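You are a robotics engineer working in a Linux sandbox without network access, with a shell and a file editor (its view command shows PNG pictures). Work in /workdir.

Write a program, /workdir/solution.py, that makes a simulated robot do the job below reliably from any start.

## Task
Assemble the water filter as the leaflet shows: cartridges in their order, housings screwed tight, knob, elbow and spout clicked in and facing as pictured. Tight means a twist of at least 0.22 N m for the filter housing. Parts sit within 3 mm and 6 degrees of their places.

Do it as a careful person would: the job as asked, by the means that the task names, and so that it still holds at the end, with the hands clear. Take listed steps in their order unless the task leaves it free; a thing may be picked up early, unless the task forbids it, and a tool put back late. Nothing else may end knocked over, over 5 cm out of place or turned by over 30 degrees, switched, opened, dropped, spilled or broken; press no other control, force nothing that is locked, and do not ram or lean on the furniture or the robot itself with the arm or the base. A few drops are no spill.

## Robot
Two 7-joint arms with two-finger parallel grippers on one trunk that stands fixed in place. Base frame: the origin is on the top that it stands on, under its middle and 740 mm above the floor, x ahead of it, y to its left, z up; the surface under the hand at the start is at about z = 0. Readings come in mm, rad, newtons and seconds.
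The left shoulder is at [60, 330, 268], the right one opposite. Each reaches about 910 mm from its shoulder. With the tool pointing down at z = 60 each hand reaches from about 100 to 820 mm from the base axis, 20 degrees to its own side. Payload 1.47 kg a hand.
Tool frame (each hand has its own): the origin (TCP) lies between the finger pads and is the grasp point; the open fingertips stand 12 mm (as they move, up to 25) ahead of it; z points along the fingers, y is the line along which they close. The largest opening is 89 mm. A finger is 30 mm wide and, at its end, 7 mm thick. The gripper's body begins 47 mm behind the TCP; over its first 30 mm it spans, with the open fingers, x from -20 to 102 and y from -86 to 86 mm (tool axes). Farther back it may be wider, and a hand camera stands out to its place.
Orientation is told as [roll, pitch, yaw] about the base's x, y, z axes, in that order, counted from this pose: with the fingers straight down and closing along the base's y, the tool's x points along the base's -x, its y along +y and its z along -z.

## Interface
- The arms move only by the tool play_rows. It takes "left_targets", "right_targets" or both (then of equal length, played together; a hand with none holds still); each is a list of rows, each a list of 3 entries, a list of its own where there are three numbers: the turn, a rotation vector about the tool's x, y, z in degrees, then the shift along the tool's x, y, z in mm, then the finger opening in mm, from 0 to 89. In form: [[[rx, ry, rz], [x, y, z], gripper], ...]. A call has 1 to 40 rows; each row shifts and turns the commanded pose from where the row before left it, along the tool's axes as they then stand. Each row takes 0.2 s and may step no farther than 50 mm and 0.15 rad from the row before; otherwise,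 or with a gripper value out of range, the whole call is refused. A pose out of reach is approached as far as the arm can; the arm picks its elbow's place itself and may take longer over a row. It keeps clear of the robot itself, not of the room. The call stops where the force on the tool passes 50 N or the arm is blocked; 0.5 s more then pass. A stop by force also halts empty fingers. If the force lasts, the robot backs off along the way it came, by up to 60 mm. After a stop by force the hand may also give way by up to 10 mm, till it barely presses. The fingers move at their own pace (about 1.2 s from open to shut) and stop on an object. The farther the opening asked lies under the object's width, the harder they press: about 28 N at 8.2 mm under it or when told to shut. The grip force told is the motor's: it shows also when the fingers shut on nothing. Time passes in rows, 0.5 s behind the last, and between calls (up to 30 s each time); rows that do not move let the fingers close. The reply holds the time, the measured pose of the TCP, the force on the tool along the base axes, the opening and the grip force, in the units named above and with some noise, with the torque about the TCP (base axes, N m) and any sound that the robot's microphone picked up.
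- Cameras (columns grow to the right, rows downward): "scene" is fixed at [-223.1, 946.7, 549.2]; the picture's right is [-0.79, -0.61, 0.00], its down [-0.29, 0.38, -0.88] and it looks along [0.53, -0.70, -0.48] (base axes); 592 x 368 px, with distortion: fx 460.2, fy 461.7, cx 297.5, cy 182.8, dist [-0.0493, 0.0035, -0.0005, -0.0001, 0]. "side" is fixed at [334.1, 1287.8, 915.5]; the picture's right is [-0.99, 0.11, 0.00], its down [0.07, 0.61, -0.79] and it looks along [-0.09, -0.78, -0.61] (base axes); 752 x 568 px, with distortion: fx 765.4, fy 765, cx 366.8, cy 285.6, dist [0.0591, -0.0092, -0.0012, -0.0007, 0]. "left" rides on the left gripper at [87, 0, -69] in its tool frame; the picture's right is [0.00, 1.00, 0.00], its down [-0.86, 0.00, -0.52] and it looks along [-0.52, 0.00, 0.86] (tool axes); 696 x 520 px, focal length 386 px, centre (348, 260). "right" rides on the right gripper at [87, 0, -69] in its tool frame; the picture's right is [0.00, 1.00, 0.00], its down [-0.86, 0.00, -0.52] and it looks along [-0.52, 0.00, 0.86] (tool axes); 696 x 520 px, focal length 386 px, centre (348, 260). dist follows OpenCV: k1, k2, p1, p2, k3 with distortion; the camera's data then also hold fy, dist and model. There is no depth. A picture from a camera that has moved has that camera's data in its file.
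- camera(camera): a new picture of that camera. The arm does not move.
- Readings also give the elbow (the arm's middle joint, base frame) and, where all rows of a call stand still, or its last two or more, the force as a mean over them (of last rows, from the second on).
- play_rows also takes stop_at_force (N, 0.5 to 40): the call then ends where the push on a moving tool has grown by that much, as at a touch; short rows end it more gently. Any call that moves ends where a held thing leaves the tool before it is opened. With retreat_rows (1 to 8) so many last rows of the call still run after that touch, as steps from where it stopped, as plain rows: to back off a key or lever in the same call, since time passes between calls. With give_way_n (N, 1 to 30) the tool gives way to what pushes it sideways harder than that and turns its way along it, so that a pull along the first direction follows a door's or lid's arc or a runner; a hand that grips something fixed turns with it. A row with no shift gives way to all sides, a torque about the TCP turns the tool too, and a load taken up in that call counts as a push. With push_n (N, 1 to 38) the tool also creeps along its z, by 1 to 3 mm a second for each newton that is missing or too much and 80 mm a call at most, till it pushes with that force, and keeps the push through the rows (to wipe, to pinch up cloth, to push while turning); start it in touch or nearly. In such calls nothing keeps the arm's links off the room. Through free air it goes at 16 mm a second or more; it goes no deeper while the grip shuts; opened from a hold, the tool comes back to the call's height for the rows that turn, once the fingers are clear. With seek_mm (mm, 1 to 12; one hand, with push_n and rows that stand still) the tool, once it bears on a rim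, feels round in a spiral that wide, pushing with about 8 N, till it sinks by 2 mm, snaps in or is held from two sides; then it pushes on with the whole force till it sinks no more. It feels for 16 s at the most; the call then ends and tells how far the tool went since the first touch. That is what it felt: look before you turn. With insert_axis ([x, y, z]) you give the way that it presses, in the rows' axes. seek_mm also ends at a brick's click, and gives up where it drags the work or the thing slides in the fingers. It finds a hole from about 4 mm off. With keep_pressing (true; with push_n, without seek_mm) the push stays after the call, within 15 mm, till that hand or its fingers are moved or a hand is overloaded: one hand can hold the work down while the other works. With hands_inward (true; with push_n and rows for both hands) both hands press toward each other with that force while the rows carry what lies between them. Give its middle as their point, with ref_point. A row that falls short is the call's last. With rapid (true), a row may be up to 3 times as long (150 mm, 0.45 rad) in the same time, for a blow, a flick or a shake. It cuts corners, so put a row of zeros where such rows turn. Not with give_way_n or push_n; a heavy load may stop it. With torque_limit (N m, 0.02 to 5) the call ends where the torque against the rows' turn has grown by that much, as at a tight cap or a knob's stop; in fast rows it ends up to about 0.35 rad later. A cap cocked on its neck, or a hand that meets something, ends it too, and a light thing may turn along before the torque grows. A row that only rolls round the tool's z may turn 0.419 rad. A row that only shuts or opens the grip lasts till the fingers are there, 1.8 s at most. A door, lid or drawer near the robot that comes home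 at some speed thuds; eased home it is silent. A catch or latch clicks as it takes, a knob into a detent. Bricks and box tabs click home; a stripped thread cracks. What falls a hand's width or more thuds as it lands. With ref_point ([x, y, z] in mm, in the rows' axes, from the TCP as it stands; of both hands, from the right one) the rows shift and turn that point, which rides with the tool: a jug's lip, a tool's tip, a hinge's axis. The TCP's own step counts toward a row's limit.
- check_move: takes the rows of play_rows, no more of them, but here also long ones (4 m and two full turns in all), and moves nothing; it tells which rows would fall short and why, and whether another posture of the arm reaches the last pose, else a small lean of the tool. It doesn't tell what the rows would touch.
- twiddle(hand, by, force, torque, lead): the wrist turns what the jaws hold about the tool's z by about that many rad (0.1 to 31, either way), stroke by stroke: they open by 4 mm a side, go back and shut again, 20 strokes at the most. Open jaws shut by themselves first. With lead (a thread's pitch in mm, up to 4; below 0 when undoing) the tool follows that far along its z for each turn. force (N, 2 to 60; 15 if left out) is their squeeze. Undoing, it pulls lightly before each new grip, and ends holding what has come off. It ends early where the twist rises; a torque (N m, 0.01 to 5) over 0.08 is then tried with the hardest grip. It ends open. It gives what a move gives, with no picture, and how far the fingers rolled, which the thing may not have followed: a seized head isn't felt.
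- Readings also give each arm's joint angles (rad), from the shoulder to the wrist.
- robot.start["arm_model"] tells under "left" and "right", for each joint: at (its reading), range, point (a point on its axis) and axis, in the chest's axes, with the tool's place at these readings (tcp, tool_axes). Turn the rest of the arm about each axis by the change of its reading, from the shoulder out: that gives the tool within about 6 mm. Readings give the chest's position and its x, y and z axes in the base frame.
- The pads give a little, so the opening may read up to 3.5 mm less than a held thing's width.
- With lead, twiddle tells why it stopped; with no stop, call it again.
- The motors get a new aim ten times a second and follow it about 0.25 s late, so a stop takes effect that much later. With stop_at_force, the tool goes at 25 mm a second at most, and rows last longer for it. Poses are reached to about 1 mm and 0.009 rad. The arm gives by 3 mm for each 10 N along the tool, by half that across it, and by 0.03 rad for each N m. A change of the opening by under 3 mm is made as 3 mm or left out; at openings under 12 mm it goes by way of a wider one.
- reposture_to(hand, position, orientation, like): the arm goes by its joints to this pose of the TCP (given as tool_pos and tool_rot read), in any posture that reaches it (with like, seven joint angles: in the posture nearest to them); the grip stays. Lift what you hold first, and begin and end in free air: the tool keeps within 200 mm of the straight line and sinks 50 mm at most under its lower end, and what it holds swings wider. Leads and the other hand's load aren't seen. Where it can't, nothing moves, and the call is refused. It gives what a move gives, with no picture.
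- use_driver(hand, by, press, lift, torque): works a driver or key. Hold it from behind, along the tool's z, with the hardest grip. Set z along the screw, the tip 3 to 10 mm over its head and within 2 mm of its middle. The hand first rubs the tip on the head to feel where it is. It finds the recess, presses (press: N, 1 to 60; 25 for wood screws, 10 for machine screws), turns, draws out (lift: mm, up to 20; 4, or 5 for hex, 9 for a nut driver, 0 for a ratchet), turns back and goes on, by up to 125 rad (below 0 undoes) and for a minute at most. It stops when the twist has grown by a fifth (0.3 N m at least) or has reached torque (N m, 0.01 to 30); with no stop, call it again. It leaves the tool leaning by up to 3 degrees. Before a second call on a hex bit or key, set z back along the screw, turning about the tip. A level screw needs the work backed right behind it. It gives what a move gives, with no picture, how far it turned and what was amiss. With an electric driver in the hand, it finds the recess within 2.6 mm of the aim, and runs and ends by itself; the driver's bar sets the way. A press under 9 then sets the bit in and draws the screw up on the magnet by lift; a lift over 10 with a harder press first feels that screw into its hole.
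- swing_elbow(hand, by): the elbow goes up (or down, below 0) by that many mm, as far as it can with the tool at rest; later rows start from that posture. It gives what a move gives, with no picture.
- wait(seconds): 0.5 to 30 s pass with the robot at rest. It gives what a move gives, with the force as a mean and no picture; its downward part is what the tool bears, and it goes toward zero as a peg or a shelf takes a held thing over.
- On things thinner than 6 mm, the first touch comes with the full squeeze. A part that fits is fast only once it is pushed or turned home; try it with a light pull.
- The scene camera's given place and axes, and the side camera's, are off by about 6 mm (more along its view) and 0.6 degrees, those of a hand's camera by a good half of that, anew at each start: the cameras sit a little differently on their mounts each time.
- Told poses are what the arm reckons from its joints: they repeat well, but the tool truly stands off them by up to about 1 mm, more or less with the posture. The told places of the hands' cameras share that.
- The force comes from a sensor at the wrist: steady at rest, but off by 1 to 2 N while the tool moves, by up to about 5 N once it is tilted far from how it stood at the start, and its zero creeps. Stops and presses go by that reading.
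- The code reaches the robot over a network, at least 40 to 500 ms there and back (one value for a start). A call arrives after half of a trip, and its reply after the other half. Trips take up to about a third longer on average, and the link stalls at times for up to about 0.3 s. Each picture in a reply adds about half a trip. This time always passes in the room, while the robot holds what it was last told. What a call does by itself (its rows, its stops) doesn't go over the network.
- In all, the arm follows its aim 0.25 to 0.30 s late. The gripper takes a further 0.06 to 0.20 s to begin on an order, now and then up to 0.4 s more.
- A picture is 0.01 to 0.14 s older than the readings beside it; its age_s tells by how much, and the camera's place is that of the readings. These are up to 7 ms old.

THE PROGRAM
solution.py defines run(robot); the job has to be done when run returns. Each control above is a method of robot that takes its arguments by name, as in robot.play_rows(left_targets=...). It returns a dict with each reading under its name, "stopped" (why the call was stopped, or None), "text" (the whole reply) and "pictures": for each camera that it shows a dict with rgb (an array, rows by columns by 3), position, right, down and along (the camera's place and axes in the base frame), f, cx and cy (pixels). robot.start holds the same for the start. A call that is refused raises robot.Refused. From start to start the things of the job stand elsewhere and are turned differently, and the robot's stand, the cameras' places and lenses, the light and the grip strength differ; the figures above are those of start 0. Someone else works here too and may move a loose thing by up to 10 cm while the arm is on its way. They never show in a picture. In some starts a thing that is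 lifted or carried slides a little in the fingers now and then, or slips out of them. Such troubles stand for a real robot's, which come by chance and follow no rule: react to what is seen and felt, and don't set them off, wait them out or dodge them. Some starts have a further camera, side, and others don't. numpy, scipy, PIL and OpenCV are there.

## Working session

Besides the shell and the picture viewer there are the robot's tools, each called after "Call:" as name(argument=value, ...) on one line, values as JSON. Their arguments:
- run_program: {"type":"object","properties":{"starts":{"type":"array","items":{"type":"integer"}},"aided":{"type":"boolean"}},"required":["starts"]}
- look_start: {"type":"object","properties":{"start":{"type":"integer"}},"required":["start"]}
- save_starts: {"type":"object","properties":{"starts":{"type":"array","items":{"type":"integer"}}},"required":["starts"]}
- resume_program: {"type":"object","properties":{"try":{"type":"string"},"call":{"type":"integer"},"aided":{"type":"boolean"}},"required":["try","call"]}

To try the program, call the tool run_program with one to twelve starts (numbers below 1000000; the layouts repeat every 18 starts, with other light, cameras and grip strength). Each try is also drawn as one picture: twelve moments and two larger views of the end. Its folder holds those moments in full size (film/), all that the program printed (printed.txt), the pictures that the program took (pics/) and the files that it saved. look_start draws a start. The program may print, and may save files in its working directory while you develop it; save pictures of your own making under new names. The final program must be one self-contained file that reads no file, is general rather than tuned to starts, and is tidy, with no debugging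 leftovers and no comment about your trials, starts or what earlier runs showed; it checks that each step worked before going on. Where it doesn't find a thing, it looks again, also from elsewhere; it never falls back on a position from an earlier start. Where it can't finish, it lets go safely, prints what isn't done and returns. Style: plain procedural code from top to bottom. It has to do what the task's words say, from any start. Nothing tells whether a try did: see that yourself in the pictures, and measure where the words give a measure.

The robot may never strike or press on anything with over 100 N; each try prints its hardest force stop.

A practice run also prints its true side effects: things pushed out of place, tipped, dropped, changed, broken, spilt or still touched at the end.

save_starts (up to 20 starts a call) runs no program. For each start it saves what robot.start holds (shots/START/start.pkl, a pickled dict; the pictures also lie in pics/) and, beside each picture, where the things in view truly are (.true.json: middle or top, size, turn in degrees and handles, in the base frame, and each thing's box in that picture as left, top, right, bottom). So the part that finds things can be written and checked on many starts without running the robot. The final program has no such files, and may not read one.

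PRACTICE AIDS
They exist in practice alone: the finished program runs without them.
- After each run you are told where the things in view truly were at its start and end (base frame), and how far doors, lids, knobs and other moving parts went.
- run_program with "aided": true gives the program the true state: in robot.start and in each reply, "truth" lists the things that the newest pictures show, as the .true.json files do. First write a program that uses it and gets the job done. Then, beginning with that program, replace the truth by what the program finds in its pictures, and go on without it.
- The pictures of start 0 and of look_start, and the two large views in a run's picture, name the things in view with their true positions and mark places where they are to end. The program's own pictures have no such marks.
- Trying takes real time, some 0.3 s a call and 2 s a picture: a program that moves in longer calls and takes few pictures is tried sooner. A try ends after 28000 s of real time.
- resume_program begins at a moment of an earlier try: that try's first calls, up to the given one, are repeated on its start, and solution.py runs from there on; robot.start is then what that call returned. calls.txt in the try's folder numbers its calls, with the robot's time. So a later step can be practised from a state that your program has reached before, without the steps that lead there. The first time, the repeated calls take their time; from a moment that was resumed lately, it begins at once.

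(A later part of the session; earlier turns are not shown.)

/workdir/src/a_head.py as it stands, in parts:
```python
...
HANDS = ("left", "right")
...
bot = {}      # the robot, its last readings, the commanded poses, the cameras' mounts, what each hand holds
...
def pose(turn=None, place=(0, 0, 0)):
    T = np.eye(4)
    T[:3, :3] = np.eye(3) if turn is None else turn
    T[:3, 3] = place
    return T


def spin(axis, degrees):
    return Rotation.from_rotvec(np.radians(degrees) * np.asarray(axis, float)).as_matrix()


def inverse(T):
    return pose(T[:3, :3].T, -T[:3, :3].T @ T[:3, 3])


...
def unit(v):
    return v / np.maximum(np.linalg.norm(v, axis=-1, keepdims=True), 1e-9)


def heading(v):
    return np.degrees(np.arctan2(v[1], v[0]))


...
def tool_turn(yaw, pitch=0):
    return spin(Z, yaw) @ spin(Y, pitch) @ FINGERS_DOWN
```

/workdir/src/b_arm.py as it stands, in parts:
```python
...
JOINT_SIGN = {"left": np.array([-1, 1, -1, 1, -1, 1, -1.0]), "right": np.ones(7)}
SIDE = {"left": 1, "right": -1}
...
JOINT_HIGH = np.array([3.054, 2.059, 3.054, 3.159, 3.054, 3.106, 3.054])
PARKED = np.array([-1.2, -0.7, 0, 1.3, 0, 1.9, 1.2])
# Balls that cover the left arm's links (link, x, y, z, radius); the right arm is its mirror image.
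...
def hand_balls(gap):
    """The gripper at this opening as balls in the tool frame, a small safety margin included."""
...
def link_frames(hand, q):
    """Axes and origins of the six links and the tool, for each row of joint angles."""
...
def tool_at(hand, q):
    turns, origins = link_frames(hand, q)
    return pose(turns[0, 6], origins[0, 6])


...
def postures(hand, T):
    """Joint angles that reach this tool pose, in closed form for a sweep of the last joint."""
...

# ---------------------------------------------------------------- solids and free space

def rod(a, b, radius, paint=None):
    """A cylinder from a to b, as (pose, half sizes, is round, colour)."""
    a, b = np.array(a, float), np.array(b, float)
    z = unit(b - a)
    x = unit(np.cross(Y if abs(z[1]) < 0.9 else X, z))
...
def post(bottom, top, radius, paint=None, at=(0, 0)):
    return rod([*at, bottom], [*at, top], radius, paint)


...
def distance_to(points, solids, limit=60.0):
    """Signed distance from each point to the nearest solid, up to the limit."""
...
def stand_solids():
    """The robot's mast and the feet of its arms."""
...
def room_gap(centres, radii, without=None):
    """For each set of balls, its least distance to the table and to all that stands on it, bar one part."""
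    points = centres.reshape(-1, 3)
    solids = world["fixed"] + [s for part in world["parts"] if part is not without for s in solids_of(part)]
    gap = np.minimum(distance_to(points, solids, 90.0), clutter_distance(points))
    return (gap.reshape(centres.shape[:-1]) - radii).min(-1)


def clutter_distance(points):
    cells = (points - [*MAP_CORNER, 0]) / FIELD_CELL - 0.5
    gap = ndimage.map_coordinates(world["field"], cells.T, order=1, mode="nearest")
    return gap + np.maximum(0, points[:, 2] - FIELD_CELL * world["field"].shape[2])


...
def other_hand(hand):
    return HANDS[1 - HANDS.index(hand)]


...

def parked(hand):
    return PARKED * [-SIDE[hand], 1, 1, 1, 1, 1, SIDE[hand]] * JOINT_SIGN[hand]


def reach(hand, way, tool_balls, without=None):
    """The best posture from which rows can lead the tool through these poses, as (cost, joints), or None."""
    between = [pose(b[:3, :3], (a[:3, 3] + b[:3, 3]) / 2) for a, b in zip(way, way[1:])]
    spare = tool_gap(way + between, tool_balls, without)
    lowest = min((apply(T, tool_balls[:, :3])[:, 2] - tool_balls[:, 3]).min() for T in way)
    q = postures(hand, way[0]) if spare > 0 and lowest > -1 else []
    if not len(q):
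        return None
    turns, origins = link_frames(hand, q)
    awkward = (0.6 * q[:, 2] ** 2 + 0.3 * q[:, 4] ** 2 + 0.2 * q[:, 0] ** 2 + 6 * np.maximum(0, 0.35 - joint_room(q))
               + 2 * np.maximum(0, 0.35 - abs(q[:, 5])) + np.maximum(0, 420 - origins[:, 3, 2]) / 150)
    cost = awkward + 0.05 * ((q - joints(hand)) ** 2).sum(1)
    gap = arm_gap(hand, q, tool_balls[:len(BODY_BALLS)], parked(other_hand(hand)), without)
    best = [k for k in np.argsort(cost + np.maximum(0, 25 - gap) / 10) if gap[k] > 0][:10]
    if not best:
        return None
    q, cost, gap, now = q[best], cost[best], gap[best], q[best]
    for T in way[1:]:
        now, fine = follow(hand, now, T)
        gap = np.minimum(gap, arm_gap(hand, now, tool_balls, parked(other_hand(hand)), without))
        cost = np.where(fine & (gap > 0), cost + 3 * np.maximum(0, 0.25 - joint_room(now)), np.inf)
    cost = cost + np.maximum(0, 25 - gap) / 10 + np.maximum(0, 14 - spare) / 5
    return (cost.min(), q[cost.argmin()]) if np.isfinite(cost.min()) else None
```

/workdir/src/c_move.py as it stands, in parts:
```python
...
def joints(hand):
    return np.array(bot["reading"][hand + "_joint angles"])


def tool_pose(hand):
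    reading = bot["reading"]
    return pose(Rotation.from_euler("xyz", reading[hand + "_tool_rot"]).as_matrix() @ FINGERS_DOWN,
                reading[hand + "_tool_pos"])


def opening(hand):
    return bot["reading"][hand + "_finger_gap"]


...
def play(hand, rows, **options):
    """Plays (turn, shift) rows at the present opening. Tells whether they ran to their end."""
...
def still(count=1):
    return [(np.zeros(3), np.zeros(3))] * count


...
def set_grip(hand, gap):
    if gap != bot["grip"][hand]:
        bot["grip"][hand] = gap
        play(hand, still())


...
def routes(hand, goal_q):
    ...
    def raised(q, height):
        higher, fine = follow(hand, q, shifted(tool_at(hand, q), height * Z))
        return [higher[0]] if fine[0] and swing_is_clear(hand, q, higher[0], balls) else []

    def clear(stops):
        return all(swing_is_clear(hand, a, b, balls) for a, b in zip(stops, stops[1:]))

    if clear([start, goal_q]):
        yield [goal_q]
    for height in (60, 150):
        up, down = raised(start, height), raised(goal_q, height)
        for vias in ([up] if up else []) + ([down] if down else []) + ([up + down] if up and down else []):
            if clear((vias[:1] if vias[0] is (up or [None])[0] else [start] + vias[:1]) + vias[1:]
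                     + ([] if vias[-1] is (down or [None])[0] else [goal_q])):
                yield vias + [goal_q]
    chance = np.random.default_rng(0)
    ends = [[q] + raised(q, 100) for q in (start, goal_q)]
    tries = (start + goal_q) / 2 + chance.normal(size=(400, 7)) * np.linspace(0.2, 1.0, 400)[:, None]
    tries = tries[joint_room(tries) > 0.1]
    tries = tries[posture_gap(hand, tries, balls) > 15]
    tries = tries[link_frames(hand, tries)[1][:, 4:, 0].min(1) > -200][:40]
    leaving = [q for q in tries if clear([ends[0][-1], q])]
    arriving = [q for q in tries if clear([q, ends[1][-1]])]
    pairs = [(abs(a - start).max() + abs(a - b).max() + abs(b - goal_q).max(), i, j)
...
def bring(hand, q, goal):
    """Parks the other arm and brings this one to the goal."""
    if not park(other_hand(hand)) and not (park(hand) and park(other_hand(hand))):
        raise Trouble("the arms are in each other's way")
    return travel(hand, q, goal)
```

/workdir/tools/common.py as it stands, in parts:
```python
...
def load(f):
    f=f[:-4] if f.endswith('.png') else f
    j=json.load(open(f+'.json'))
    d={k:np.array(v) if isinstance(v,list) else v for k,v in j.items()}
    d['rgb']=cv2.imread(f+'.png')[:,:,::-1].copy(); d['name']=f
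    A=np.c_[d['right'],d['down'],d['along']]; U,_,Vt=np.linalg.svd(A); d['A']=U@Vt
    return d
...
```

```bash
cd /workdir; grep -h -B1 "reposture" runs/00[3-9]_start0/calls.txt | cut -c1-120 | head -40; python - <<'E'
import pickle,numpy as np
np.set_printoptions(precision=2,suppress=True,linewidth=200)
for s in range(18):
    d=pickle.load(open(f'shots/{s}/start.pkl','rb'))
    print(s,d['left_tool_pos'],d['left_tool_rot'],d['right_tool_pos'],d['right_tool_rot'],list(d['pictures']), d['left_joint angles'])
print(d.keys())
E
```

```text
1 1.9 s reposture_to
2 7.2 s reposture_to
--
7 10.9 s camera
8 13.6 s reposture_to
--
20 24.0 s camera
21 26.4 s reposture_to
--
1 2.0 s reposture_to
--
1 2.0 s reposture_to
2 6.2 s reposture_to
--
1 2.0 s reposture_to
2 6.2 s reposture_to
0 [370.1, 523.1, 358.5] [0.0, 0.0, 0.0] [390.2, 32.4, 286.1] [0.0, 0.0, 0.002] ['scene', 'right', 'left', 'side'] [-0.819, -0.387, 0.208, 2.039, 0.079, 1.482, 2.506]
1 [370.6, 522.5, 307.9] [0.0, 0.0, 0.0] [461.6, 33.4, 286.5] [-0.002, 0.002, -0.002] ['scene', 'right', 'left', 'side'] [-0.632, -0.387, 0.065, 2.192, 0.024, 1.337, 2.564]
2 [378.8, 98.4, 323.0] [0.0, 0.0, 0.002] [424.9, -183.0, 252.0] [0.002, 0.0, 0.002] ['scene', 'right', 'left', 'side'] [0.857, -0.295, -0.197, 2.065, -0.058, 1.367, -2.459]
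3 [405.6, 222.0, 281.0] [0.0, 0.0, 0.0] [444.7, -127.1, 284.8] [0.0, 0.0, 0.001] ['scene', 'right', 'left', 'side'] [1.279, -0.593, -0.778, 2.255, -0.414, 1.356, -2.454]
4 [455.2, 83.2, 279.8] [0.0, 0.0, 0.002] [385.3, -256.4, 297.9] [-0.002, -0.002, 0.0] ['scene', 'right', 'left', 'side'] [0.501, -0.04, 0.056, 1.936, 0.002, 1.246, -2.585]
5 [391.2, 328.9, 281.0] [0.0, 0.0, 0.0] [507.3, -22.6, 293.2] [0.0, 0.002, 0.0] ['scene', 'right', 'left', 'side'] [0.766, -0.632, -0.597, 2.344, -0.346, 1.354, -2.8]
6 [397.8, 356.6, 275.9] [0.0, 0.0, 0.0] [388.5, -50.2, 297.4] [0.0, 0.0, 0.0] ['scene', 'right', 'left', 'side'] [-0.979, -0.661, 0.703, 2.332, 0.419, 1.363, 2.662]
7 [68.5, 730.3, 282.2] [0.0, 0.0, 0.0] [462.4, 16.0, 268.4] [0.0, 0.0, 0.0] ['scene', 'right', 'left', 'side'] [-1.536, -0.262, -0.012, 2.155, -0.003, 1.246, 1.595]
8 [186.1, 710.2, 264.8] [0.0, 0.0, 0.0] [384.1, 75.5, 301.0] [0.0, 0.0, 0.0] ['scene', 'right', 'left', 'side'] [-1.204, -0.253, -0.042, 2.199, -0.01, 1.196, 1.901]
9 [402.1, 520.1, 308.1] [-0.002, 0.0, 0.0] [462.4, 2.2, 302.2] [0.002, 0.0, 0.0] ['scene', 'right', 'left', 'side'] [-0.829, -0.311, 0.276, 2.114, 0.087, 1.328, 2.555]
10 [358.0, 292.9, 334.0] [0.002, -0.002, 0.0] [549.6, -330.5, 215.7] [0.0, 0.0, 0.0] ['scene', 'right', 'left', 'side'] [0.752, -0.691, -0.431, 2.271, -0.272, 1.518, -2.714]
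11 [451.3, 285.0, 263.9] [0.0, 0.0, 0.0] [456.9, -75.3, 263.2] [0.0, 0.0, 0.0] ['scene', 'right', 'left', 'side'] [1.147, -0.466, -0.881, 2.206, -0.374, 1.265, -2.704]
12 [422.5, 482.0, 252.4] [0.0, -0.002, -0.002] [462.3, -15.3, 253.5] [-0.002, 0.001, 0.001] ['scene', 'right', 'left', 'side'] [-0.487, -0.274, 0.082, 2.253, 0.024, 1.161, 2.723]
13 [421.2, 419.9, 262.3] [-0.002, 0.0, 0.002] [462.6, 20.7, 290.8] [0.002, -0.002, 0.0] ['scene', 'right', 'left', 'side'] [-1.087, -0.48, 0.716, 2.279, 0.326, 1.255, 2.608]
14 [406.7, 221.2, 281.2] [0.002, 0.0, 0.0] [433.4, -162.6, 269.3] [0.0, 0.0, 0.0] ['scene', 'right', 'left', 'side'] [1.229, -0.562, -0.745, 2.253, -0.382, 1.34, -2.484]
15 [68.2, 730.5, 316.2] [0.0, 0.0, 0.0] [461.6, 33.0, 329.8] [0.0, 0.0, 0.002] ['scene', 'right', 'left', 'side'] [-1.513, -0.267, -0.031, 2.065, -0.009, 1.344, 1.599]
16 [340.1, 194.1, 357.3] [-0.002, 0.002, 0.004] [367.9, -135.5, 302.9] [0.0, 0.0, 0.0] ['scene', 'right', 'left', 'side'] [1.168, -0.661, -0.482, 2.168, -0.286, 1.576, -2.363]
17 [482.8, 401.8, 259.2] [0.0, 0.001, 0.002] [458.5, -62.2, 254.5] [0.0, -0.002, -0.002] ['scene', 'right', 'left', 'side'] [-0.733, -0.178, 0.529, 2.115, 0.096, 1.183, 2.896]
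dict_keys(['stopped', 'text', 'time_s', 'left_tool_pos', 'left_tool_rot', 'left_ft_force', 'left_wrist_torque', 'left_finger_gap', 'left_gripper_force', 'left_joint angles', 'left_elbow', 'right_tool_pos', 'right_tool_rot', 'right_ft_force', 'right_wrist_torque', 'right_finger_gap', 'right_gripper_force', 'right_joint angles', 'right_elbow', 'chest position', 'chest axes', 'pictures', 'arm_model'])
```

```bash
cd /workdir; python - <<'E'
import json,glob,numpy as np
for s in range(18):
    T={}
    for f in glob.glob(f'shots/{s}/pics/*.true.json'):
        for t in json.load(open(f))['things']:
            T[(t['name'],tuple(t['centre']))]=t
    print(s,' | '.join(f"{t['name'].split()[-1] if 'cartridge'!=t['name'].split()[-1] else t['name'][:3]} {int(t['centre'][0])},{int(t['centre'][1])}"+(f",z{int(t['centre'][2])},{int(t['yaw'])}" if t['name'].split()[-1] in('housing','elbow','spout','base') else '') for k,t in sorted(T.items())))
E
```

```text
0 car 420,601 | cap 135,229 | cap 387,287 | cap 412,353 | cup 366,12 | base 245,195,z29,-90 | housing 71,-108,z26,-42 | housing 416,147,z26,124 | housing 488,-121,z26,-112 | spout 327,-146,z88,-94 | elbow 353,134,z8,112 | min 16,472 | ring 87,475 | ring 170,474 | ring 253,473 | sed 324,412
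1 car 109,579 | cap 275,447 | cap 418,293 | cap 440,198 | cup 451,0 | base 302,160,z29,-91 | housing 147,150,z26,-138 | housing 182,-125,z26,166 | housing 460,112,z26,-2 | spout 379,-109,z88,-81 | elbow 149,8,z8,21 | min 509,577 | ring 232,532 | ring 314,527 | ring 397,523 | sed 414,609
2 car 493,119 | cap 134,240 | cap 427,102 | cap 450,-26 | cup 415,-118 | base 298,52,z29,-92 | housing 119,-67,z26,140 | housing 150,-220,z26,78 | housing 480,-217,z26,-165 | spout 373,-277,z88,-90 | elbow 389,-336,z8,152 | min 499,426 | ring 360,333 | ring 442,346 | ring 524,359 | sed 213,412
3 car 570,323 | cap 148,219 | cap 169,5 | cap 466,277 | cup 196,-85 | base 308,50,z29,-93 | housing 311,-200,z26,-44 | housing 468,-41,z26,47 | housing 496,-269,z26,-79 | spout 300,-313,z88,-93 | elbow 380,-162,z8,-103 | min 190,371 | ring 286,349 | ring 368,364 | ring 450,378 | sed 191,109
4 car 146,44 | cap 261,-333 | cap 385,281 | cap 463,168 | cup 137,-77 | base 271,-71,z29,-93 | housing 40,-209,z26,34 | housing 349,-350,z26,91 | housing 424,-93,z26,-24 | spout 288,-452,z88,-94 | elbow 421,-244,z8,-36 | min 127,134 | ring 210,187 | ring 292,192 | ring 375,197 | sed 497,265
5 car 535,460 | cap 401,76 | cap 440,247 | cap 474,349 | cup 474,180 | base 285,207,z29,-89 | housing 137,54,z26,77 | housing 342,-13,z50,81 | housing 448,-21,z26,88 | spout 395,-132,z88,-83 | elbow 194,-126,z8,61 | min 403,354 | ring 186,480 | ring 268,469 | ring 350,458 | sed 161,248
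6 car 401,460 | cap 195,230 | cap 429,325 | cap 485,60 | cup 101,-70 | base 322,6,z29,-93 | housing 170,104,z26,-98 | housing 480,-49,z26,-86 | housing 539,-237,z26,88 | spout 359,-282,z88,-98 | elbow 181,-88,z8,-26 | min 468,175 | ring 156,373 | ring 239,364 | ring 321,355 | sed 40,162
7 car 109,670 | cap 181,476 | cap 449,546 | cap 533,674 | cup 169,185 | base 295,345,z29,-90 | housing 54,175,z26,134 | housing 128,-22,z26,133 | housing 439,396,z26,-31 | spout 388,88,z88,-77 | elbow 481,123,z8,45 | min 347,756 | ring 205,642 | ring 288,642 | ring 371,642 | sed 446,728
8 car 114,432 | cap 186,279 | cap 362,462 | cap 435,437 | cup 463,63 | base 304,216,z29,-91 | housing 85,114,z26,-92 | housing 442,209,z26,-161 | housing 487,-71,z26,-55 | spout 371,-91,z88,-92 | elbow 182,130,z8,-60 | min 408,327 | ring 148,505 | ring 213,557 | ring 277,609 | sed 515,578
9 car 485,288 | cap 127,247 | cap 217,370 | cap 455,382 | cup 470,17 | base 314,138,z29,-87 | housing 139,-18,z26,32 | housing 277,-93,z50,100 | housing 490,-120,z26,6 | spout 363,-170,z88,-91 | elbow 270,-237,z8,91 | min 179,571 | ring 286,482 | ring 368,469 | ring 450,456 | sed 435,314
10 car 159,344 | cap 116,167 | cap 151,51 | cap 458,226 | cup 483,-120 | base 312,169,z29,-92 | housing 147,-134,z26,20 | housing 431,86,z26,76 | housing 572,-178,z26,-108 | spout 373,-177,z88,-90 | elbow 152,44,z19,-162 | min 190,412 | ring 281,432 | ring 361,410 | ring 441,387 | sed 533,526
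11 car 382,498 | cap 429,239 | cap 475,170 | cap 490,324 | cup 139,-86 | base 295,95,z29,-90 | housing 161,-11,z26,-8 | housing 265,-129,z26,-15 | housing 450,-36,z26,-174 | spout 373,-210,z88,-93 | elbow 336,-273,z8,0 | min 178,64 | ring 156,435 | ring 222,385 | ring 289,335 | sed 413,53
12 car 495,116 | cap 138,482 | cap 457,219 | cap 481,400 | cup 477,-96 | base 316,177,z29,-89 | housing 140,-98,z26,-5 | housing 164,9,z26,-51 | housing 331,-97,z26,40 | spout 361,-202,z88,-94 | elbow 475,-173,z8,-111 | min 432,293 | ring 269,470 | ring 350,484 | ring 432,497 | sed 520,510
13 car 355,0 | cap 375,-93 | cap 387,315 | cap 414,386 | cup 124,-25 | base 245,95,z29,-90 | housing 61,-168,z26,-145 | housing 413,-158,z26,-110 | housing 414,107,z26,-92 | spout 293,-177,z88,-93 | elbow 410,21,z8,-35 | min 448,225 | ring 161,383 | ring 242,398 | ring 324,414 | sed 65,112
14 car 155,-37 | cap 359,437 | cap 430,196 | cap 439,77 | cup 475,-182 | base 295,-5,z29,-90 | housing 243,-238,z26,10 | housing 380,-232,z26,66 | housing 463,-62,z26,98 | spout 351,-353,z88,-91 | elbow 512,-275,z8,-24 | min 98,29 | ring 258,283 | ring 341,285 | ring 424,288 | sed 406,137
15 car 444,562 | cap 116,510 | cap 321,734 | cap 454,189 | cup 402,419 | base 287,335,z29,-92 | housing 46,144,z26,-180 | housing 446,303,z26,104 | housing 548,50,z26,166 | spout 394,86,z88,-79 | elbow 548,-25,z8,-161 | min 143,407 | ring 262,654 | ring 345,646 | ring 427,639 | sed 140,626
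16 car 413,112 | cap 110,142 | cap 117,59 | cap 375,228 | cup 309,-258 | base 259,-6,z29,-91 | housing 127,-64,z26,-55 | housing 226,-282,z26,104 | housing 424,-238,z26,-63 | spout 415,-347,z88,-84 | elbow 95,-231,z8,35 | min 373,-63 | ring 189,343 | ring 271,335 | ring 354,328 | sed 42,220
17 car 408,11 | cap 414,346 | cap 434,99 | cap 452,227 | cup 425,-84 | base 295,145,z29,-90 | housing 98,-183,z26,-47 | housing 112,92,z26,84 | housing 308,-101,z26,-123 | spout 399,-199,z88,-97 | elbow 482,34,z8,-129 | min 482,359 | ring 203,513 | ring 285,503 | ring 368,492 | sed 261,427
```

```bash
cd /workdir; df -h . | tail -1; cat > tools/build.sh <<'E'
#!/bin/sh
# build.sh [dev file]: joins the pieces into solution.py
cd /workdir
cat src/[a-z]_*.py $1 > solution.py
E
chmod +x tools/build.sh
cat > tools/t6.py <<'E'
import numpy as np, pickle
np.set_printoptions(precision=2,suppress=True,linewidth=200)
exec(open('src/a_head.py').read()+open('src/b_arm.py').read()+open('src/c_move.py').read())
bot['shoulder']={'left':np.array([60,330,267.9]),'right':np.array([60,-330,267.9])}
for h in HANDS:
    q=parked(h); T=tool_at(h,q); print(h,q,T[:3,3],T[:3,2],link_frames(h,q)[1][0,3:5])
for p,yaw in (((150,640,480),-90),((150,640,480),0),((150,640,480),-180),((120,600,520),-90),((120,700,450),-90)):
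    Q=postures('left',pose(tool_turn(yaw),p)); 
    if len(Q):
        k=np.argmin(Q[:,2]**2+Q[:,4]**2+(Q[:,0]+1.3)**2); print(p,yaw,Q[k],link_frames('left',Q[k])[1][0,3:5].ravel())
    Q=postures('right',pose(tool_turn(-yaw),np.array(p)*[1,-1,1])); 
    if len(Q):
        k=np.argmin(Q[:,2]**2+Q[:,4]**2+(Q[:,0]+1.3)**2); print(' R',p,yaw,Q[k])
E
python tools/t6.py; head -30 runs/002_start0/calls.txt; cat runs/011_start0/calls.txt | head -40
```

```text
/dev/vda        252G  1.9G   80G   3% /
left [-1.2 -0.7 -0.   1.3 -0.   1.9 -1.2] [128.61 506.49 700.1 ] [ 0.22  0.56 -0.8 ] [[  6.15 191.5  525.82]
 [ 53.05 312.13 852.26]]
right [-1.2 -0.7  0.   1.3  0.   1.9 -1.2] [ 128.61 -506.49  700.1 ] [ 0.22 -0.56 -0.8 ] [[   6.15 -191.5   525.82]
 [  53.05 -312.13  852.26]]
(150, 640, 480) -90 [-1.36 -0.39  0.05  1.68  0.02  1.85  0.26] [ 49.13 268.92 559.03 130.33 566.59 726.7 ]
 R (150, 640, 480) -90 [-1.36 -0.39  0.05  1.68  0.02  1.85  0.26]
(150, 640, 480) 0 [-1.36 -0.39  0.05  1.68  0.02  1.85  1.83] [ 49.13 268.92 559.03 130.33 566.59 726.7 ]
 R (150, 640, 480) 0 [-1.36 -0.39  0.05  1.68  0.02  1.85  1.83]
(150, 640, 480) -180 [-1.36 -0.39  0.05  1.68  0.02  1.85 -1.31] [ 49.13 268.92 559.03 130.33 566.59 726.7 ]
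 R (150, 640, 480) -180 [-1.36 -0.39  0.05  1.68  0.02  1.85 -1.31]
(120, 600, 520) -90 [-1.24 -0.45 -0.07  1.59 -0.03  2.    0.26] [ 30.3  255.63 554.59 100.33 526.59 766.7 ]
 R (120, 600, 520) -90 [-1.24 -0.45 -0.07  1.59 -0.03  2.    0.26]
(120, 700, 450) -90 [-1.34 -0.27 -0.05  1.67 -0.01  1.73  0.17] [ 51.37 304.65 564.36 106.8  625.15 696.7 ]
 R (120, 700, 450) -90 [-1.34 -0.27 -0.05  1.67 -0.01  1.73  0.17]
1 0.9 s play_rows
2 1.2 s camera
3 3.0 s play_rows
4 5.4 s play_rows
5 5.6 s camera
6 7.3 s play_rows
7 7.6 s camera
8 9.3 s play_rows
9 9.6 s camera
10 11.1 s play_rows
11 11.4 s camera
12 13.1 s play_rows
13 13.3 s camera
14 15.7 s play_rows
15 16.9 s play_rows
16 17.1 s camera
17 18.7 s play_rows
18 20.1 s play_rows
19 20.4 s camera
20 22.3 s play_rows
21 23.6 s play_rows
22 23.9 s camera
1 1.2 s wait
2 3.2 s reposture_to
3 7.5 s reposture_to
4 9.3 s play_rows
5 10.6 s play_rows
6 12.0 s play_rows
7 13.8 s play_rows
8 14.0 s camera
9 15.7 s play_rows
10 16.0 s camera
11 17.9 s play_rows
12 19.4 s play_rows
13 22.0 s play_rows
14 23.4 s play_rows
15 23.6 s camera
16 25.2 s play_rows
17 27.1 s play_rows
18 28.2 s play_rows
19 29.4 s play_rows
20 31.7 s play_rows
21 32.9 s play_rows
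22 34.0 s play_rows
23 36.1 s play_rows
24 37.3 s play_rows
25 38.4 s play_rows
26 40.5 s play_rows
27 41.7 s play_rows
28 42.9 s play_rows
29 45.0 s play_rows
30 46.2 s play_rows
31 47.3 s play_rows
32 49.6 s play_rows
33 50.8 s play_rows
34 52.0 s play_rows
35 54.0 s play_rows
36 55.2 s play_rows
37 56.4 s play_rows
38 58.4 s play_rows
39 59.6 s play_rows
40 60.8 s play_rows
```

```bash
cd /workdir; python - <<'E'
import re
s=open('src/b_arm.py').read()
s=s.replace('PARKED = np.array([-1.2, -0.7, 0, 1.3, 0, 1.9, 1.2])','PARKED = np.array([-1.45, -0.35, 0, 1.67, 0, 1.8, 0.2])')
s=s.replace('''def parked(hand):
    return PARKED * [-SIDE[hand], 1, 1, 1, 1, 1, SIDE[hand]] * JOINT_SIGN[hand]


''','')
s=s.replace('parked(other_hand(hand))','PARKED')
s=s.replace('''# ---------------------------------------------------------------- solids and free space
''','''# ---------------------------------------------------------------- solids and free space

MAP_CORNER, MAP_SHAPE, FIELD_CELL = np.array([-200, -1000]), (130, 270, 42), 8.0
CRUISE_HEIGHT = 110

''')
open('src/b_arm.py','w').write(s)
s=open('src/c_move.py').read()
s=s.replace('parked(hand)','PARKED')
s=s.replace('''    for height in (60, 150):
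        up, down = raised(start, height), raised(goal_q, height)
        for vias in ([up] if up else []) + ([down] if down else []) + ([up + down] if up and down else []):
            if clear((vias[:1] if vias[0] is (up or [None])[0] else [start] + vias[:1]) + vias[1:]
                     + ([] if vias[-1] is (down or [None])[0] else [goal_q])):
                yield vias + [goal_q]
''','''    for rise, drop in ((60, 0), (0, 60), (60, 60), (150, 0), (0, 150), (150, 150)):
        up, down = raised(start, rise), raised(goal_q, drop)
        if up + down and clear([([start] + up)[-1], (down + [goal_q])[0]]):
            yield up + down + [goal_q]
''')
s=s.replace('''        return [higher[0]] if fine[0] and swing''','''        return [higher[0]] if height and fine[0] and swing''')
open('src/c_move.py','w').write(s)
E
cat > src/d_look.py <<'E'
# ---------------------------------------------------------------- looking

CAMERA = pose(Rotation.from_matrix([[0, -0.855, -0.5185], [1, 0, 0], [0, -0.5185, 0.855]]).as_matrix(), [87, 0, -69])


def snap(hand):
    """Takes a picture with a hand's camera and notes how the robot stood."""
    picture = bot["robot"].camera(camera=hand)["pictures"][hand]
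    axes = Rotation.from_matrix(np.c_[picture["right"], picture["down"], picture["along"]]).as_matrix()
    return {"hand": hand, "rgb": np.asarray(picture["rgb"]), "told": pose(axes, picture["position"]), "f": picture["f"],
            "centre": np.array([picture["cx"], picture["cy"]]) - 0.5, "tool": tool_pose(hand),
            "joints": {h: joints(h) for h in HANDS}, "gap": opening(hand)}


def look_from(eyes, target, hands=HANDS, rolls=range(0, 360, 45)):
    """Looks at the target from the first of these places that an empty hand can reach. Gives the view or None."""
    for eye in eyes:
        along = unit(np.asarray(target, float) - eye)
        right = unit(np.cross(X, along))
        options = []
        for hand in [h for h in hands if bot["held"][h] is None]:
            for roll in rolls:
                axes = np.c_[right, np.cross(along, right), along] @ spin(Z, roll)
                goal = pose(axes, eye) @ inverse(CAMERA)
                found = reach(hand, [goal], hand_balls(89))
                if found:
                    options.append((found[0] + (abs(joints(other_hand(hand)) - PARKED).max() > 0.15), hand, found[1], goal))
        for _, hand, q, goal in sorted(options, key=lambda option: option[0])[:3]:
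            if bring(hand, q, goal):
                set_grip(hand, 89)
                play(hand, still())
                return snap(hand)
    return None


def set_heights(heights):
    """Turns a map of heights into the distance from each cell of the space over the table to what stands there."""
    levels = (np.arange(MAP_SHAPE[2]) + 0.5) * FIELD_CELL
    filled = levels < heights[..., None] + FIELD_CELL / 2 * (heights[..., None] > 0)
    world["heights"] = heights
    world["field"] = (ndimage.distance_transform_edt(~filled) * FIELD_CELL - FIELD_CELL / 2).astype(np.float32)


def map_cells():
    return np.stack(np.meshgrid(*(np.arange(n) + 0.5 for n in MAP_SHAPE[:2]), indexing="ij"), -1) * FIELD_CELL + MAP_CORNER


def unknown_heights():
    x = map_cells()[..., 0]
    return np.select([x < -120, x < 450, x < 700], [0, 210, 280], 330)


def begin(robot):
    start = robot.start
    bot.update(robot=robot, reading=start, held={h: None for h in HANDS}, grip={h: 89 for h in HANDS},
               mount={h: np.eye(4) for h in HANDS},
               shoulder={h: np.add(start["arm_model"][h]["point"][1], start["chest position"]) for h in HANDS})
    bot["aim"] = {h: tool_pose(h) for h in HANDS}
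    world.update(parts=[], fixed=stand_solids())
    set_heights(unknown_heights())


E
python - <<'E'
import pickle
d=pickle.load(open('/workdir/shots/0/start.pkl','rb'))
print(d['arm_model'])
E
```

```text
{'left': {'at': [-0.81891, -0.38694, 0.207, 2.03889, 0.07819, 1.48196, 2.50682], 'range': [[-3.05433, 3.05433], [-2.02458, 2.05949], [-3.05433, 3.05433], [-0.05236, 3.15905], [-3.05433, 3.05433], [-1.65806, 3.10669], [-3.05433, 3.05433]], 'point': [[60.0, 330.0, 0.0], [60.0, 330.0, 0.0], [-15.5, 249.2, 271.4], [24.9, 276.6, 290.8], [308.8, 477.8, 337.5], [308.8, 477.8, 337.5], [370.1, 522.8, 240.5]], 'axis': [[0.0, 0.0, -1.0], [-0.7304, 0.683, 0.0], [0.2577, 0.2756, -0.9261], [-0.5848, 0.8074, 0.0776], [-0.8027, -0.5899, 0.0882], [-0.5922, 0.8058, -0.0002], [-0.0005, -0.0002, 1.0]], 'slides': [False, False, False, False, False, False, False], 'tcp': [370.2, 522.9, 90.7], 'tool_axes': [[-1.0, 0.001, -0.0005], [0.001, 1.0, 0.0002], [0.0005, 0.0002, -1.0]]}, 'right': {'at': [0.73548, 0.03892, 0.09791, 1.82893, -0.00401, 1.27392, -2.30802], 'range': [[-3.05433, 3.05433], [-2.02458, 2.05949], [-3.05433, 3.05433], [-0.05236, 3.15905], [-3.05433, 3.05433], [-1.65806, 3.10669], [-3.05433, 3.05433]], 'point': [[60.0, -330.0, 0.0], [60.0, -330.0, 0.0], [68.5, -322.3, 292.8], [103.7, -283.5, 290.8], [339.1, -24.2, 264.7], [339.1, -24.2, 264.7], [390.2, 32.1, 167.7]], 'axis': [[0.0, 0.0, 1.0], [-0.6709, 0.7415, 0.0], [0.0289, 0.0261, 0.9992], [-0.7402, 0.6724, 0.0038], [0.6422, 0.7085, -0.2925], [-0.7409, 0.6716, 0.0], [0.0001, 0.0001, -1.0]], 'slides': [False, False, False, False, False, False, False], 'tcp': [390.2, 32.1, 17.9], 'tool_axes': [[-1.0, -0.0009, -0.0001], [-0.0009, 1.0, 0.0001], [0.0001, 0.0001, -1.0]]}}
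```

```bash
cd /workdir; cat > dev/rec.py <<'E'


# ================================================================ dev only
import pickle, time, sys
np.set_printoptions(precision=1, suppress=True, linewidth=200)
LOG = {"views": [], "truth": []}
_snap = snap
class Spy:
    def __init__(s, r): s.r = r; s.n = 0; s.start = r.start; s.Refused = r.Refused; s.truth = r.start.get("truth", [])
    def __getattr__(s, k):
        f = getattr(s.r, k)
        def g(**kw):
            s.n += 1
            try: out = f(**kw)
            except s.r.Refused as e:
                print('  REFUSED', k, str(e)[:200]); raise
            if k == 'camera': s.truth = out.get("truth", [])
            return out
        return g
def snap(hand):
    v = _snap(hand)
    v["call"] = bot["robot"].n
    LOG["views"].append({**{k: x for k, x in v.items() if k != "rgb"}, "truth": bot["robot"].truth, "tag": LOG.get("tag")})
    pickle.dump(LOG, open("log.pkl", "wb"))
    return v
E
cat > dev/data1.py <<'E'
def solids_of(part): return part["solids"]
def run(robot):
    robot = Spy(robot); begin(robot)
    T = robot.start["truth"]
    b = [t for t in T if t["name"] == "filter base"][0]; bx, by = b["centre"][:2]
    t0 = time.process_time()
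    def L(eyes, target, **kw):
        v = look_from([np.array(e, float) for e in eyes], target, **kw)
        print(LOG["tag"], np.array(eyes[0]), None if v is None else (v["hand"], v["told"][:3, 3], round(heading(-v["tool"][:3, 0]))), 't', bot["reading"]["time_s"], 'cpu', round(time.process_time() - t0, 1))
    LOG["tag"] = "survey"
    for y in (-390, -130, 130, 390, 650):
        L([[370, y, 430]], [370, y, 0])
    for hand in HANDS:
        s = SIDE[hand]
        LOG["tag"] = "survey"
        ys = [y for y in by + np.array([-400, -135, 135, 400]) if (y > 0) == (s > 0)]
        for x, order in ((600, 1), (130, -1)):
            for y in ys[::order * -s]:
                L([[x, y, 430], [x + np.sign(370 - x) * 60, y, 430], [x + np.sign(370 - x) * 120, y, 430]], [x, y, 0], hands=[hand])
        LOG["tag"] = "cal"
        for roll, h in ((0, 340), (90, 380), (180, 340), (270, 380)):
            eyes = [[bx + dx, by + s * dy, h] for dx, dy in ((0, 0), (0, 80), (60, 80), (0, 160), (0, 240), (-60, 300))]
            L(eyes, [bx, by, 40], hands=[hand], rolls=[roll, roll + 20, roll - 20])
    LOG["tag"] = "hover"
    T = list({(t["name"], tuple(t["centre"])): t for v in LOG["views"] for t in v["truth"]}.values())
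    c = map_cells()
    H = np.where(abs(c[..., 1] - by) < 230, np.clip((c[..., 0] - bx - 225) * 1.73, 0, 280), 0)
    H = np.where(abs(c[..., 1] - by - 20) > 560, 210, H); H = np.where(c[..., 0] > 700, 330, H)
    set_heights(H)
    world["parts"] = [{"solids": [post(0, t["foot_top_z"][1], 30, at=t["centre"][:2])]} for t in T]
    seen = set()
    for t in sorted(T, key=lambda t: t["centre"][1]):
        if t["name"] in seen and "housing" not in t["name"]: continue
        seen.add(t["name"])
        p = np.array([*t["centre"][:2], t["foot_top_z"][1] + 70])
        opts = []
        for hand in HANDS:
            for yaw in range(0, 360, 45):
                G = pose(tool_turn(yaw), p); f = reach(hand, [G], hand_balls(89))
                if f: opts.append((f[0] + (abs(joints(other_hand(hand)) - PARKED).max() > 0.15), hand, f[1], G))
        if not opts: print('no hover', t["name"]); continue
        _, hand, q, G = min(opts, key=lambda o: o[0])
        LOG["tag"] = t["name"]
        ok = bring(hand, q, G)
        if ok: play(hand, still()); snap(hand)
        print(t["name"], p, hand, ok, 't', bot["reading"]["time_s"], 'cpu', round(time.process_time() - t0, 1))
    print(' ' * 3000)
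E
cat dev/rec.py dev/data1.py > /tmp/d.py; tools/build.sh /tmp/d.py; python -c "import solution"
```

```text
(no output)
```

Call:
run_program(starts=[0,7], aided=true)

```text
start 0: the program crashed; ended at 22 s after 15 calls; force stops 1, the hardest at 50 N; side effects: none; picture: runs/012_start0/film.png
truly, at the start (base frame, mm): filter base middle [245.0, 195.0, 29.0], turned -90.0 degrees; sealing ring middle [87.0, 475.0, 13.0], turned 89.0 degrees; sediment cartridge middle [324.0, 412.0, 43.0], turned 39.0 degrees; cartridge cap middle [412.0, 353.0, 6.0], turned 79.0 degrees; sealing ring middle [170.0, 474.0, 13.0], turned 89.0 degrees; carbon cartridge middle [420.0, 601.0, 43.0], turned -13.0 degrees; cartridge cap middle [135.0, 229.0, 6.0], turned -2.0 degrees; sealing ring middle [253.0, 473.0, 13.0], turned 89.0 degrees; mineral cartridge middle [16.0, 472.0, 43.0], turned 65.0 degrees; cartridge cap middle [387.0, 287.0, 6.0], turned -178.0 degrees; drip cup middle [366.0, 12.0, 10.0], turned 165.0 degrees; filter housing middle [416.0, 147.0, 26.0], turned 124.0 degrees; filter housing middle [488.0, -121.0, 26.0], turned -112.0 degrees; filter housing middle [71.0, -108.0, 26.0], turned -42.0 degrees; filter spout middle [327.0, -146.0, 88.0], turned -94.0 degrees; inlet elbow middle [353.0, 134.0, 8.0], turned 112.0 degrees
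truly, at the end (base frame, mm): filter base middle [245.0, 195.0, 29.0], turned -90.0 degrees; sealing ring middle [87.0, 475.0, 13.0], turned 89.0 degrees; sediment cartridge middle [324.0, 412.0, 43.0], turned 39.0 degrees; cartridge cap middle [412.0, 353.0, 6.0], turned 79.0 degrees; sealing ring middle [170.0, 474.0, 13.0], turned 89.0 degrees; carbon cartridge middle [420.0, 601.0, 43.0], turned -13.0 degrees; cartridge cap middle [135.0, 229.0, 6.0], turned -2.0 degrees; sealing ring middle [253.0, 473.0, 13.0], turned 89.0 degrees; mineral cartridge middle [16.0, 472.0, 43.0], turned 65.0 degrees; cartridge cap middle [387.0, 287.0, 6.0], turned -178.0 degrees; drip cup middle [366.0, 12.0, 10.0], turned 165.0 degrees; filter housing middle [416.0, 147.0, 26.0], turned 124.0 degrees; filter housing middle [488.0, -121.0, 26.0], turned -112.0 degrees; filter housing middle [71.0, -108.0, 26.0], turned -42.0 degrees; filter spout middle [327.0, -146.0, 88.0], turned -94.0 degrees; inlet elbow middle [353.0, 134.0, 8.0], turned 112.0 degrees
survey [ 370 -390  430] ('right', array([ 369.5, -390.6,  430.1]), -90) t 7.9 cpu 0.1
survey [ 370 -130  430] ('right', array([ 370.5, -130.8,  430.1]), 0) t 12.5 cpu 0.1
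survey [370 130 430] ('right', array([370.2, 129.7, 430.1]), -45) t 16.1 cpu 0.2
survey [370 390 430] ('right', array([369.9, 389.7, 429.9]), -90) t 19.9 cpu 0.3
Traceback (most recent call last):
  File "solution.py", line 568, in run
    L([[370, y, 430]], [370, y, 0])
    ~^^^^^^^^^^^^^^^^^^^^^^^^^^^^^^
  File "solution.py", line 564, in L
    v = look_from([np.array(e, float) for e in eyes], target, **kw)
  File "solution.py", line 498, in look_from
    if bring(hand, q, goal):
       ~~~~~^^^^^^^^^^^^^^^
  File "solution.py", line 465, in bring
    if not park(other_hand(hand)) and not (park(hand) and park(other_hand(hand))):
           ~~~~^^^^^^^^^^^^^^^^^^
  File "solution.py", line 459, in park
    return travel(hand, PARKED)
  File "solution.py", line 445, in travel
    swing(hand, q, goal)
    ~~~~~^^^^^^^^^^^^^^^
  File "solution.py", line 425, in swing
    swing(hand, (start + q) / 2)
    ~~~~~^^^^^^^^^^^^^^^^^^^^^^^
  File "solution.py", line 434, in swing
    raise Trouble(f"the {hand} arm was stopped: {bot['reading']['stopped']}")
<run_path>.Trouble: the right arm was stopped: stopped (right hand): the force on the tool passed its limit at 50 N (the readings are from after the stop); the commanded pose is now the measured one

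start 7: the program crashed; ended at 23 s after 16 calls; force stops 1, the hardest at 50 N; side effects: none; picture: runs/012_start7/film.png
truly, at the start (base frame, mm): filter base middle [295.0, 345.0, 29.0], turned -90.0 degrees; sealing ring middle [205.0, 642.0, 13.0], turned 90.0 degrees; sediment cartridge middle [446.0, 728.0, 43.0], turned -179.0 degrees; cartridge cap middle [533.0, 674.0, 6.0], turned -86.0 degrees; sealing ring middle [288.0, 642.0, 13.0], turned 90.0 degrees; carbon cartridge middle [109.0, 670.0, 43.0], turned -136.0 degrees; cartridge cap middle [181.0, 476.0, 6.0], turned -28.0 degrees; sealing ring middle [371.0, 642.0, 13.0], turned 90.0 degrees; mineral cartridge middle [347.0, 756.0, 43.0], turned -53.0 degrees; cartridge cap middle [449.0, 546.0, 6.0], turned 1.0 degrees; drip cup middle [169.0, 185.0, 10.0], turned 87.0 degrees; filter housing middle [128.0, -22.0, 26.0], turned 133.0 degrees; filter housing middle [54.0, 175.0, 26.0], turned 134.0 degrees; filter housing middle [439.0, 396.0, 26.0], turned -31.0 degrees; filter spout middle [388.0, 88.0, 88.0], turned -77.0 degrees; inlet elbow middle [481.0, 123.0, 8.0], turned 45.0 degrees
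truly, at the end (base frame, mm): filter base middle [295.0, 345.0, 29.0], turned -90.0 degrees; sealing ring middle [205.0, 642.0, 13.0], turned 90.0 degrees; sediment cartridge middle [446.0, 728.0, 43.0], turned -179.0 degrees; cartridge cap middle [533.0, 674.0, 6.0], turned -86.0 degrees; sealing ring middle [288.0, 642.0, 13.0], turned 90.0 degrees; carbon cartridge middle [109.0, 670.0, 43.0], turned -136.0 degrees; cartridge cap middle [181.0, 476.0, 6.0], turned -28.0 degrees; sealing ring middle [371.0, 642.0, 13.0], turned 90.0 degrees; mineral cartridge middle [347.0, 756.0, 43.0], turned -53.0 degrees; cartridge cap middle [449.0, 546.0, 6.0], turned 1.0 degrees; drip cup middle [169.0, 185.0, 10.0], turned 87.0 degrees; filter housing middle [128.0, -22.0, 26.0], turned 133.0 degrees; filter housing middle [54.0, 175.0, 26.0], turned 134.0 degrees; filter housing middle [439.0, 396.0, 26.0], turned -31.0 degrees; filter spout middle [388.0, 88.0, 88.0], turned -77.0 degrees; inlet elbow middle [481.0, 123.0, 8.0], turned 45.0 degrees
survey [ 370 -390  430] ('right', array([ 369.8, -390.1,  430.3]), -90) t 7.4 cpu 0.1
survey [ 370 -130  430] ('right', array([ 370.8, -129.4,  430.1]), 0) t 10.6 cpu 0.2
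survey [370 130 430] ('right', array([370.6, 130. , 430. ]), -45) t 14.1 cpu 0.2
survey [370 390 430] ('right', array([370.1, 390. , 430.1]), -90) t 17.8 cpu 0.3
Traceback (most recent call last):
  File "solution.py", line 568, in run
    L([[370, y, 430]], [370, y, 0])
    ~^^^^^^^^^^^^^^^^^^^^^^^^^^^^^^
  File "solution.py", line 564, in L
    v = look_from([np.array(e, float) for e in eyes], target, **kw)
  File "solution.py", line 498, in look_from
    if bring(hand, q, goal):
       ~~~~~^^^^^^^^^^^^^^^
  File "solution.py", line 465, in bring
    if not park(other_hand(hand)) and not (park(hand) and park(other_hand(hand))):
           ~~~~^^^^^^^^^^^^^^^^^^
  File "solution.py", line 459, in park
    return travel(hand, PARKED)
  File "solution.py", line 445, in travel
    swing(hand, q, goal)
    ~~~~~^^^^^^^^^^^^^^^
  File "solution.py", line 426, in swing
    return swing(hand, q, goal)
  File "solution.py", line 434, in swing
    raise Trouble(f"the {hand} arm was stopped: {bot['reading']['stopped']}")
<run_path>.Trouble: the right arm was stopped: stopped (right hand): the force on the tool passed its limit at 50 N (the readings are from after the stop); the commanded pose is now the measured one
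```

View /workdir/runs/012_start0/film.png

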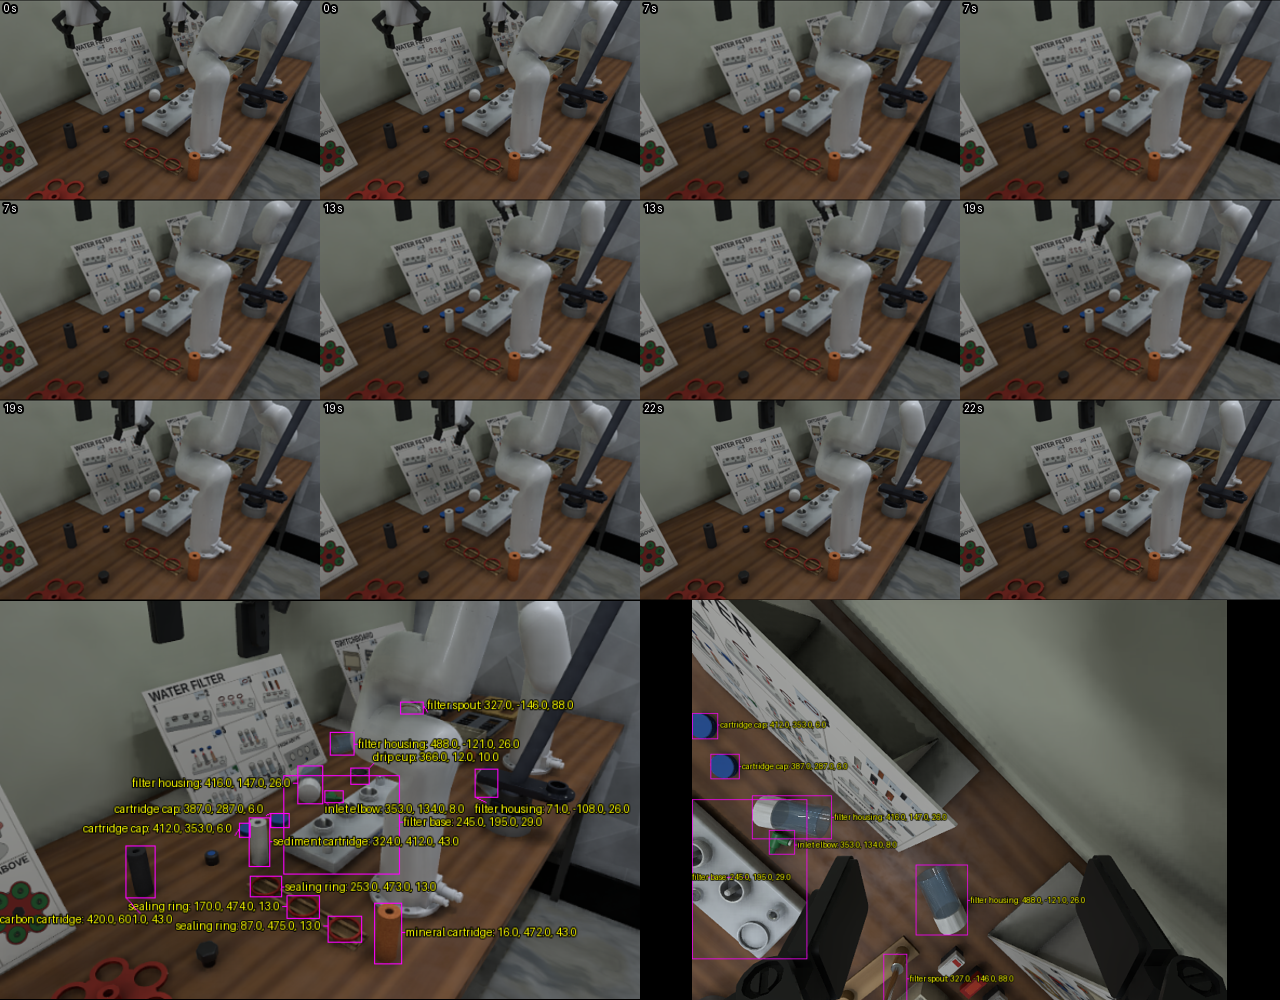

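```bash
cd /workdir; cat runs/012_start0/calls.txt runs/012_start7/calls.txt; ls runs/012_start0 runs/012_start0/film; python - <<'E'
import pickle,numpy as np
for s in (0,7):
    L=pickle.load(open(f'runs/012_start{s}/log.pkl','rb'))
    for v in L['views']: print(v['joints'])
E
```

```text
1 3.6 s reposture_to
2 4.8 s reposture_to
3 7.0 s reposture_to
4 7.9 s play_rows
5 8.2 s camera
6 10.8 s reposture_to
7 12.5 s play_rows
8 12.8 s camera
9 15.1 s reposture_to
10 16.1 s play_rows
11 16.4 s camera
12 19.0 s reposture_to
13 19.9 s play_rows
14 20.2 s camera
15 22.2 s reposture_to
1 2.6 s reposture_to
2 4.8 s reposture_to
3 6.4 s reposture_to
4 7.4 s play_rows
5 7.6 s camera
6 9.6 s reposture_to
7 10.6 s play_rows
8 10.8 s camera
9 13.1 s reposture_to
10 14.1 s play_rows
11 14.3 s camera
12 16.8 s reposture_to
13 17.8 s play_rows
14 18.1 s camera
15 20.7 s reposture_to
16 22.5 s reposture_to
runs/012_start0:
calls.txt
film
film.png
log.pkl
pics
printed.txt
solution.py

runs/012_start0/film:
00_0s.png
01_0s.png
02_7s.png
03_7s.png
04_7s.png
05_13s.png
06_13s.png
07_19s.png
08_19s.png
09_19s.png
10_22s.png
11_22s.png
{'left': array([-1.386, -0.347, -0.045,  1.669, -0.014,  1.803,  0.218]), 'right': array([-0.363, -0.321, -0.234,  2.114,  0.379,  1.649, -2.178])}
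{'left': array([-1.386, -0.347, -0.047,  1.669, -0.014,  1.803,  0.216]), 'right': array([ 0.169,  0.166,  0.241,  1.562,  0.185,  1.913, -2.705])}
{'left': array([-1.386, -0.347, -0.047,  1.667, -0.014,  1.803,  0.216]), 'right': array([ 0.511,  0.246,  0.204,  1.541,  0.497,  1.422, -1.738])}
{'left': array([-1.386, -0.347, -0.047,  1.669, -0.016,  1.803,  0.216]), 'right': array([ 0.949,  0.649,  0.222,  1.061,  0.131,  0.958, -0.527])}
{'left': array([-1.391, -0.351, -0.038,  1.67 , -0.017,  1.801,  0.216]), 'right': array([-0.344, -0.323, -0.25 ,  2.114,  0.372,  1.646, -2.171])}
{'left': array([-1.391, -0.351, -0.038,  1.67 , -0.017,  1.801,  0.216]), 'right': array([ 0.188,  0.171,  0.223,  1.557,  0.183,  1.92 , -2.705])}
{'left': array([-1.391, -0.351, -0.04 ,  1.67 , -0.019,  1.801,  0.216]), 'right': array([ 0.513,  0.248,  0.201,  1.539,  0.503,  1.428, -1.742])}
{'left': array([-1.391, -0.349, -0.04 ,  1.67 , -0.019,  1.801,  0.216]), 'right': array([ 0.958,  0.646,  0.204,  1.066,  0.147,  0.955, -0.534])}
```

```bash
cd /workdir; python - <<'E'
s=open('src/b_arm.py').read()
s=s.replace('''    gap = np.minimum(distance_to(points, solids, 90.0), clutter_distance(points))
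''','''    gap = np.minimum(distance_to(points, solids, 90.0), clutter_distance(points))
    gap = np.minimum(gap, world["wall"] - points[:, 0])
''')
s=s.replace('''+ 2 * np.maximum(0, 0.35 - abs(q[:, 5])) +''','''+ 2 * np.maximum(0, 0.35 - abs(q[:, 5])) + 2 * np.maximum(0, 1.4 - q[:, 3])
               +''')
open('src/b_arm.py','w').write(s)
s=open('src/d_look.py').read()
s=s.replace("return np.select([x < -120, x < 450, x < 700], [0, 210, 280], 330)","return np.select([x < -120, x < 450], [0, 210], 280)")
s=s.replace("world.update(parts=[], fixed=stand_solids())","world.update(parts=[], fixed=stand_solids(), wall=680)")
open('src/d_look.py','w').write(s)
s=open('dev/data1.py').read()
s=s.replace("L([[370, y, 430]], [370, y, 0])","L([[370, y, 430]], [370, y, 0], hands=[HANDS[int(y < 0)]])")
s=s.replace("    for hand in HANDS:\n        s = SIDE","    world['wall'] = bx + 460\n    for hand in HANDS:\n        s = SIDE")
open('dev/data1.py','w').write(s)
E
cat dev/rec.py dev/data1.py > /tmp/d.py; tools/build.sh /tmp/d.py; python -c "import solution"
```

```text
(no output)
```

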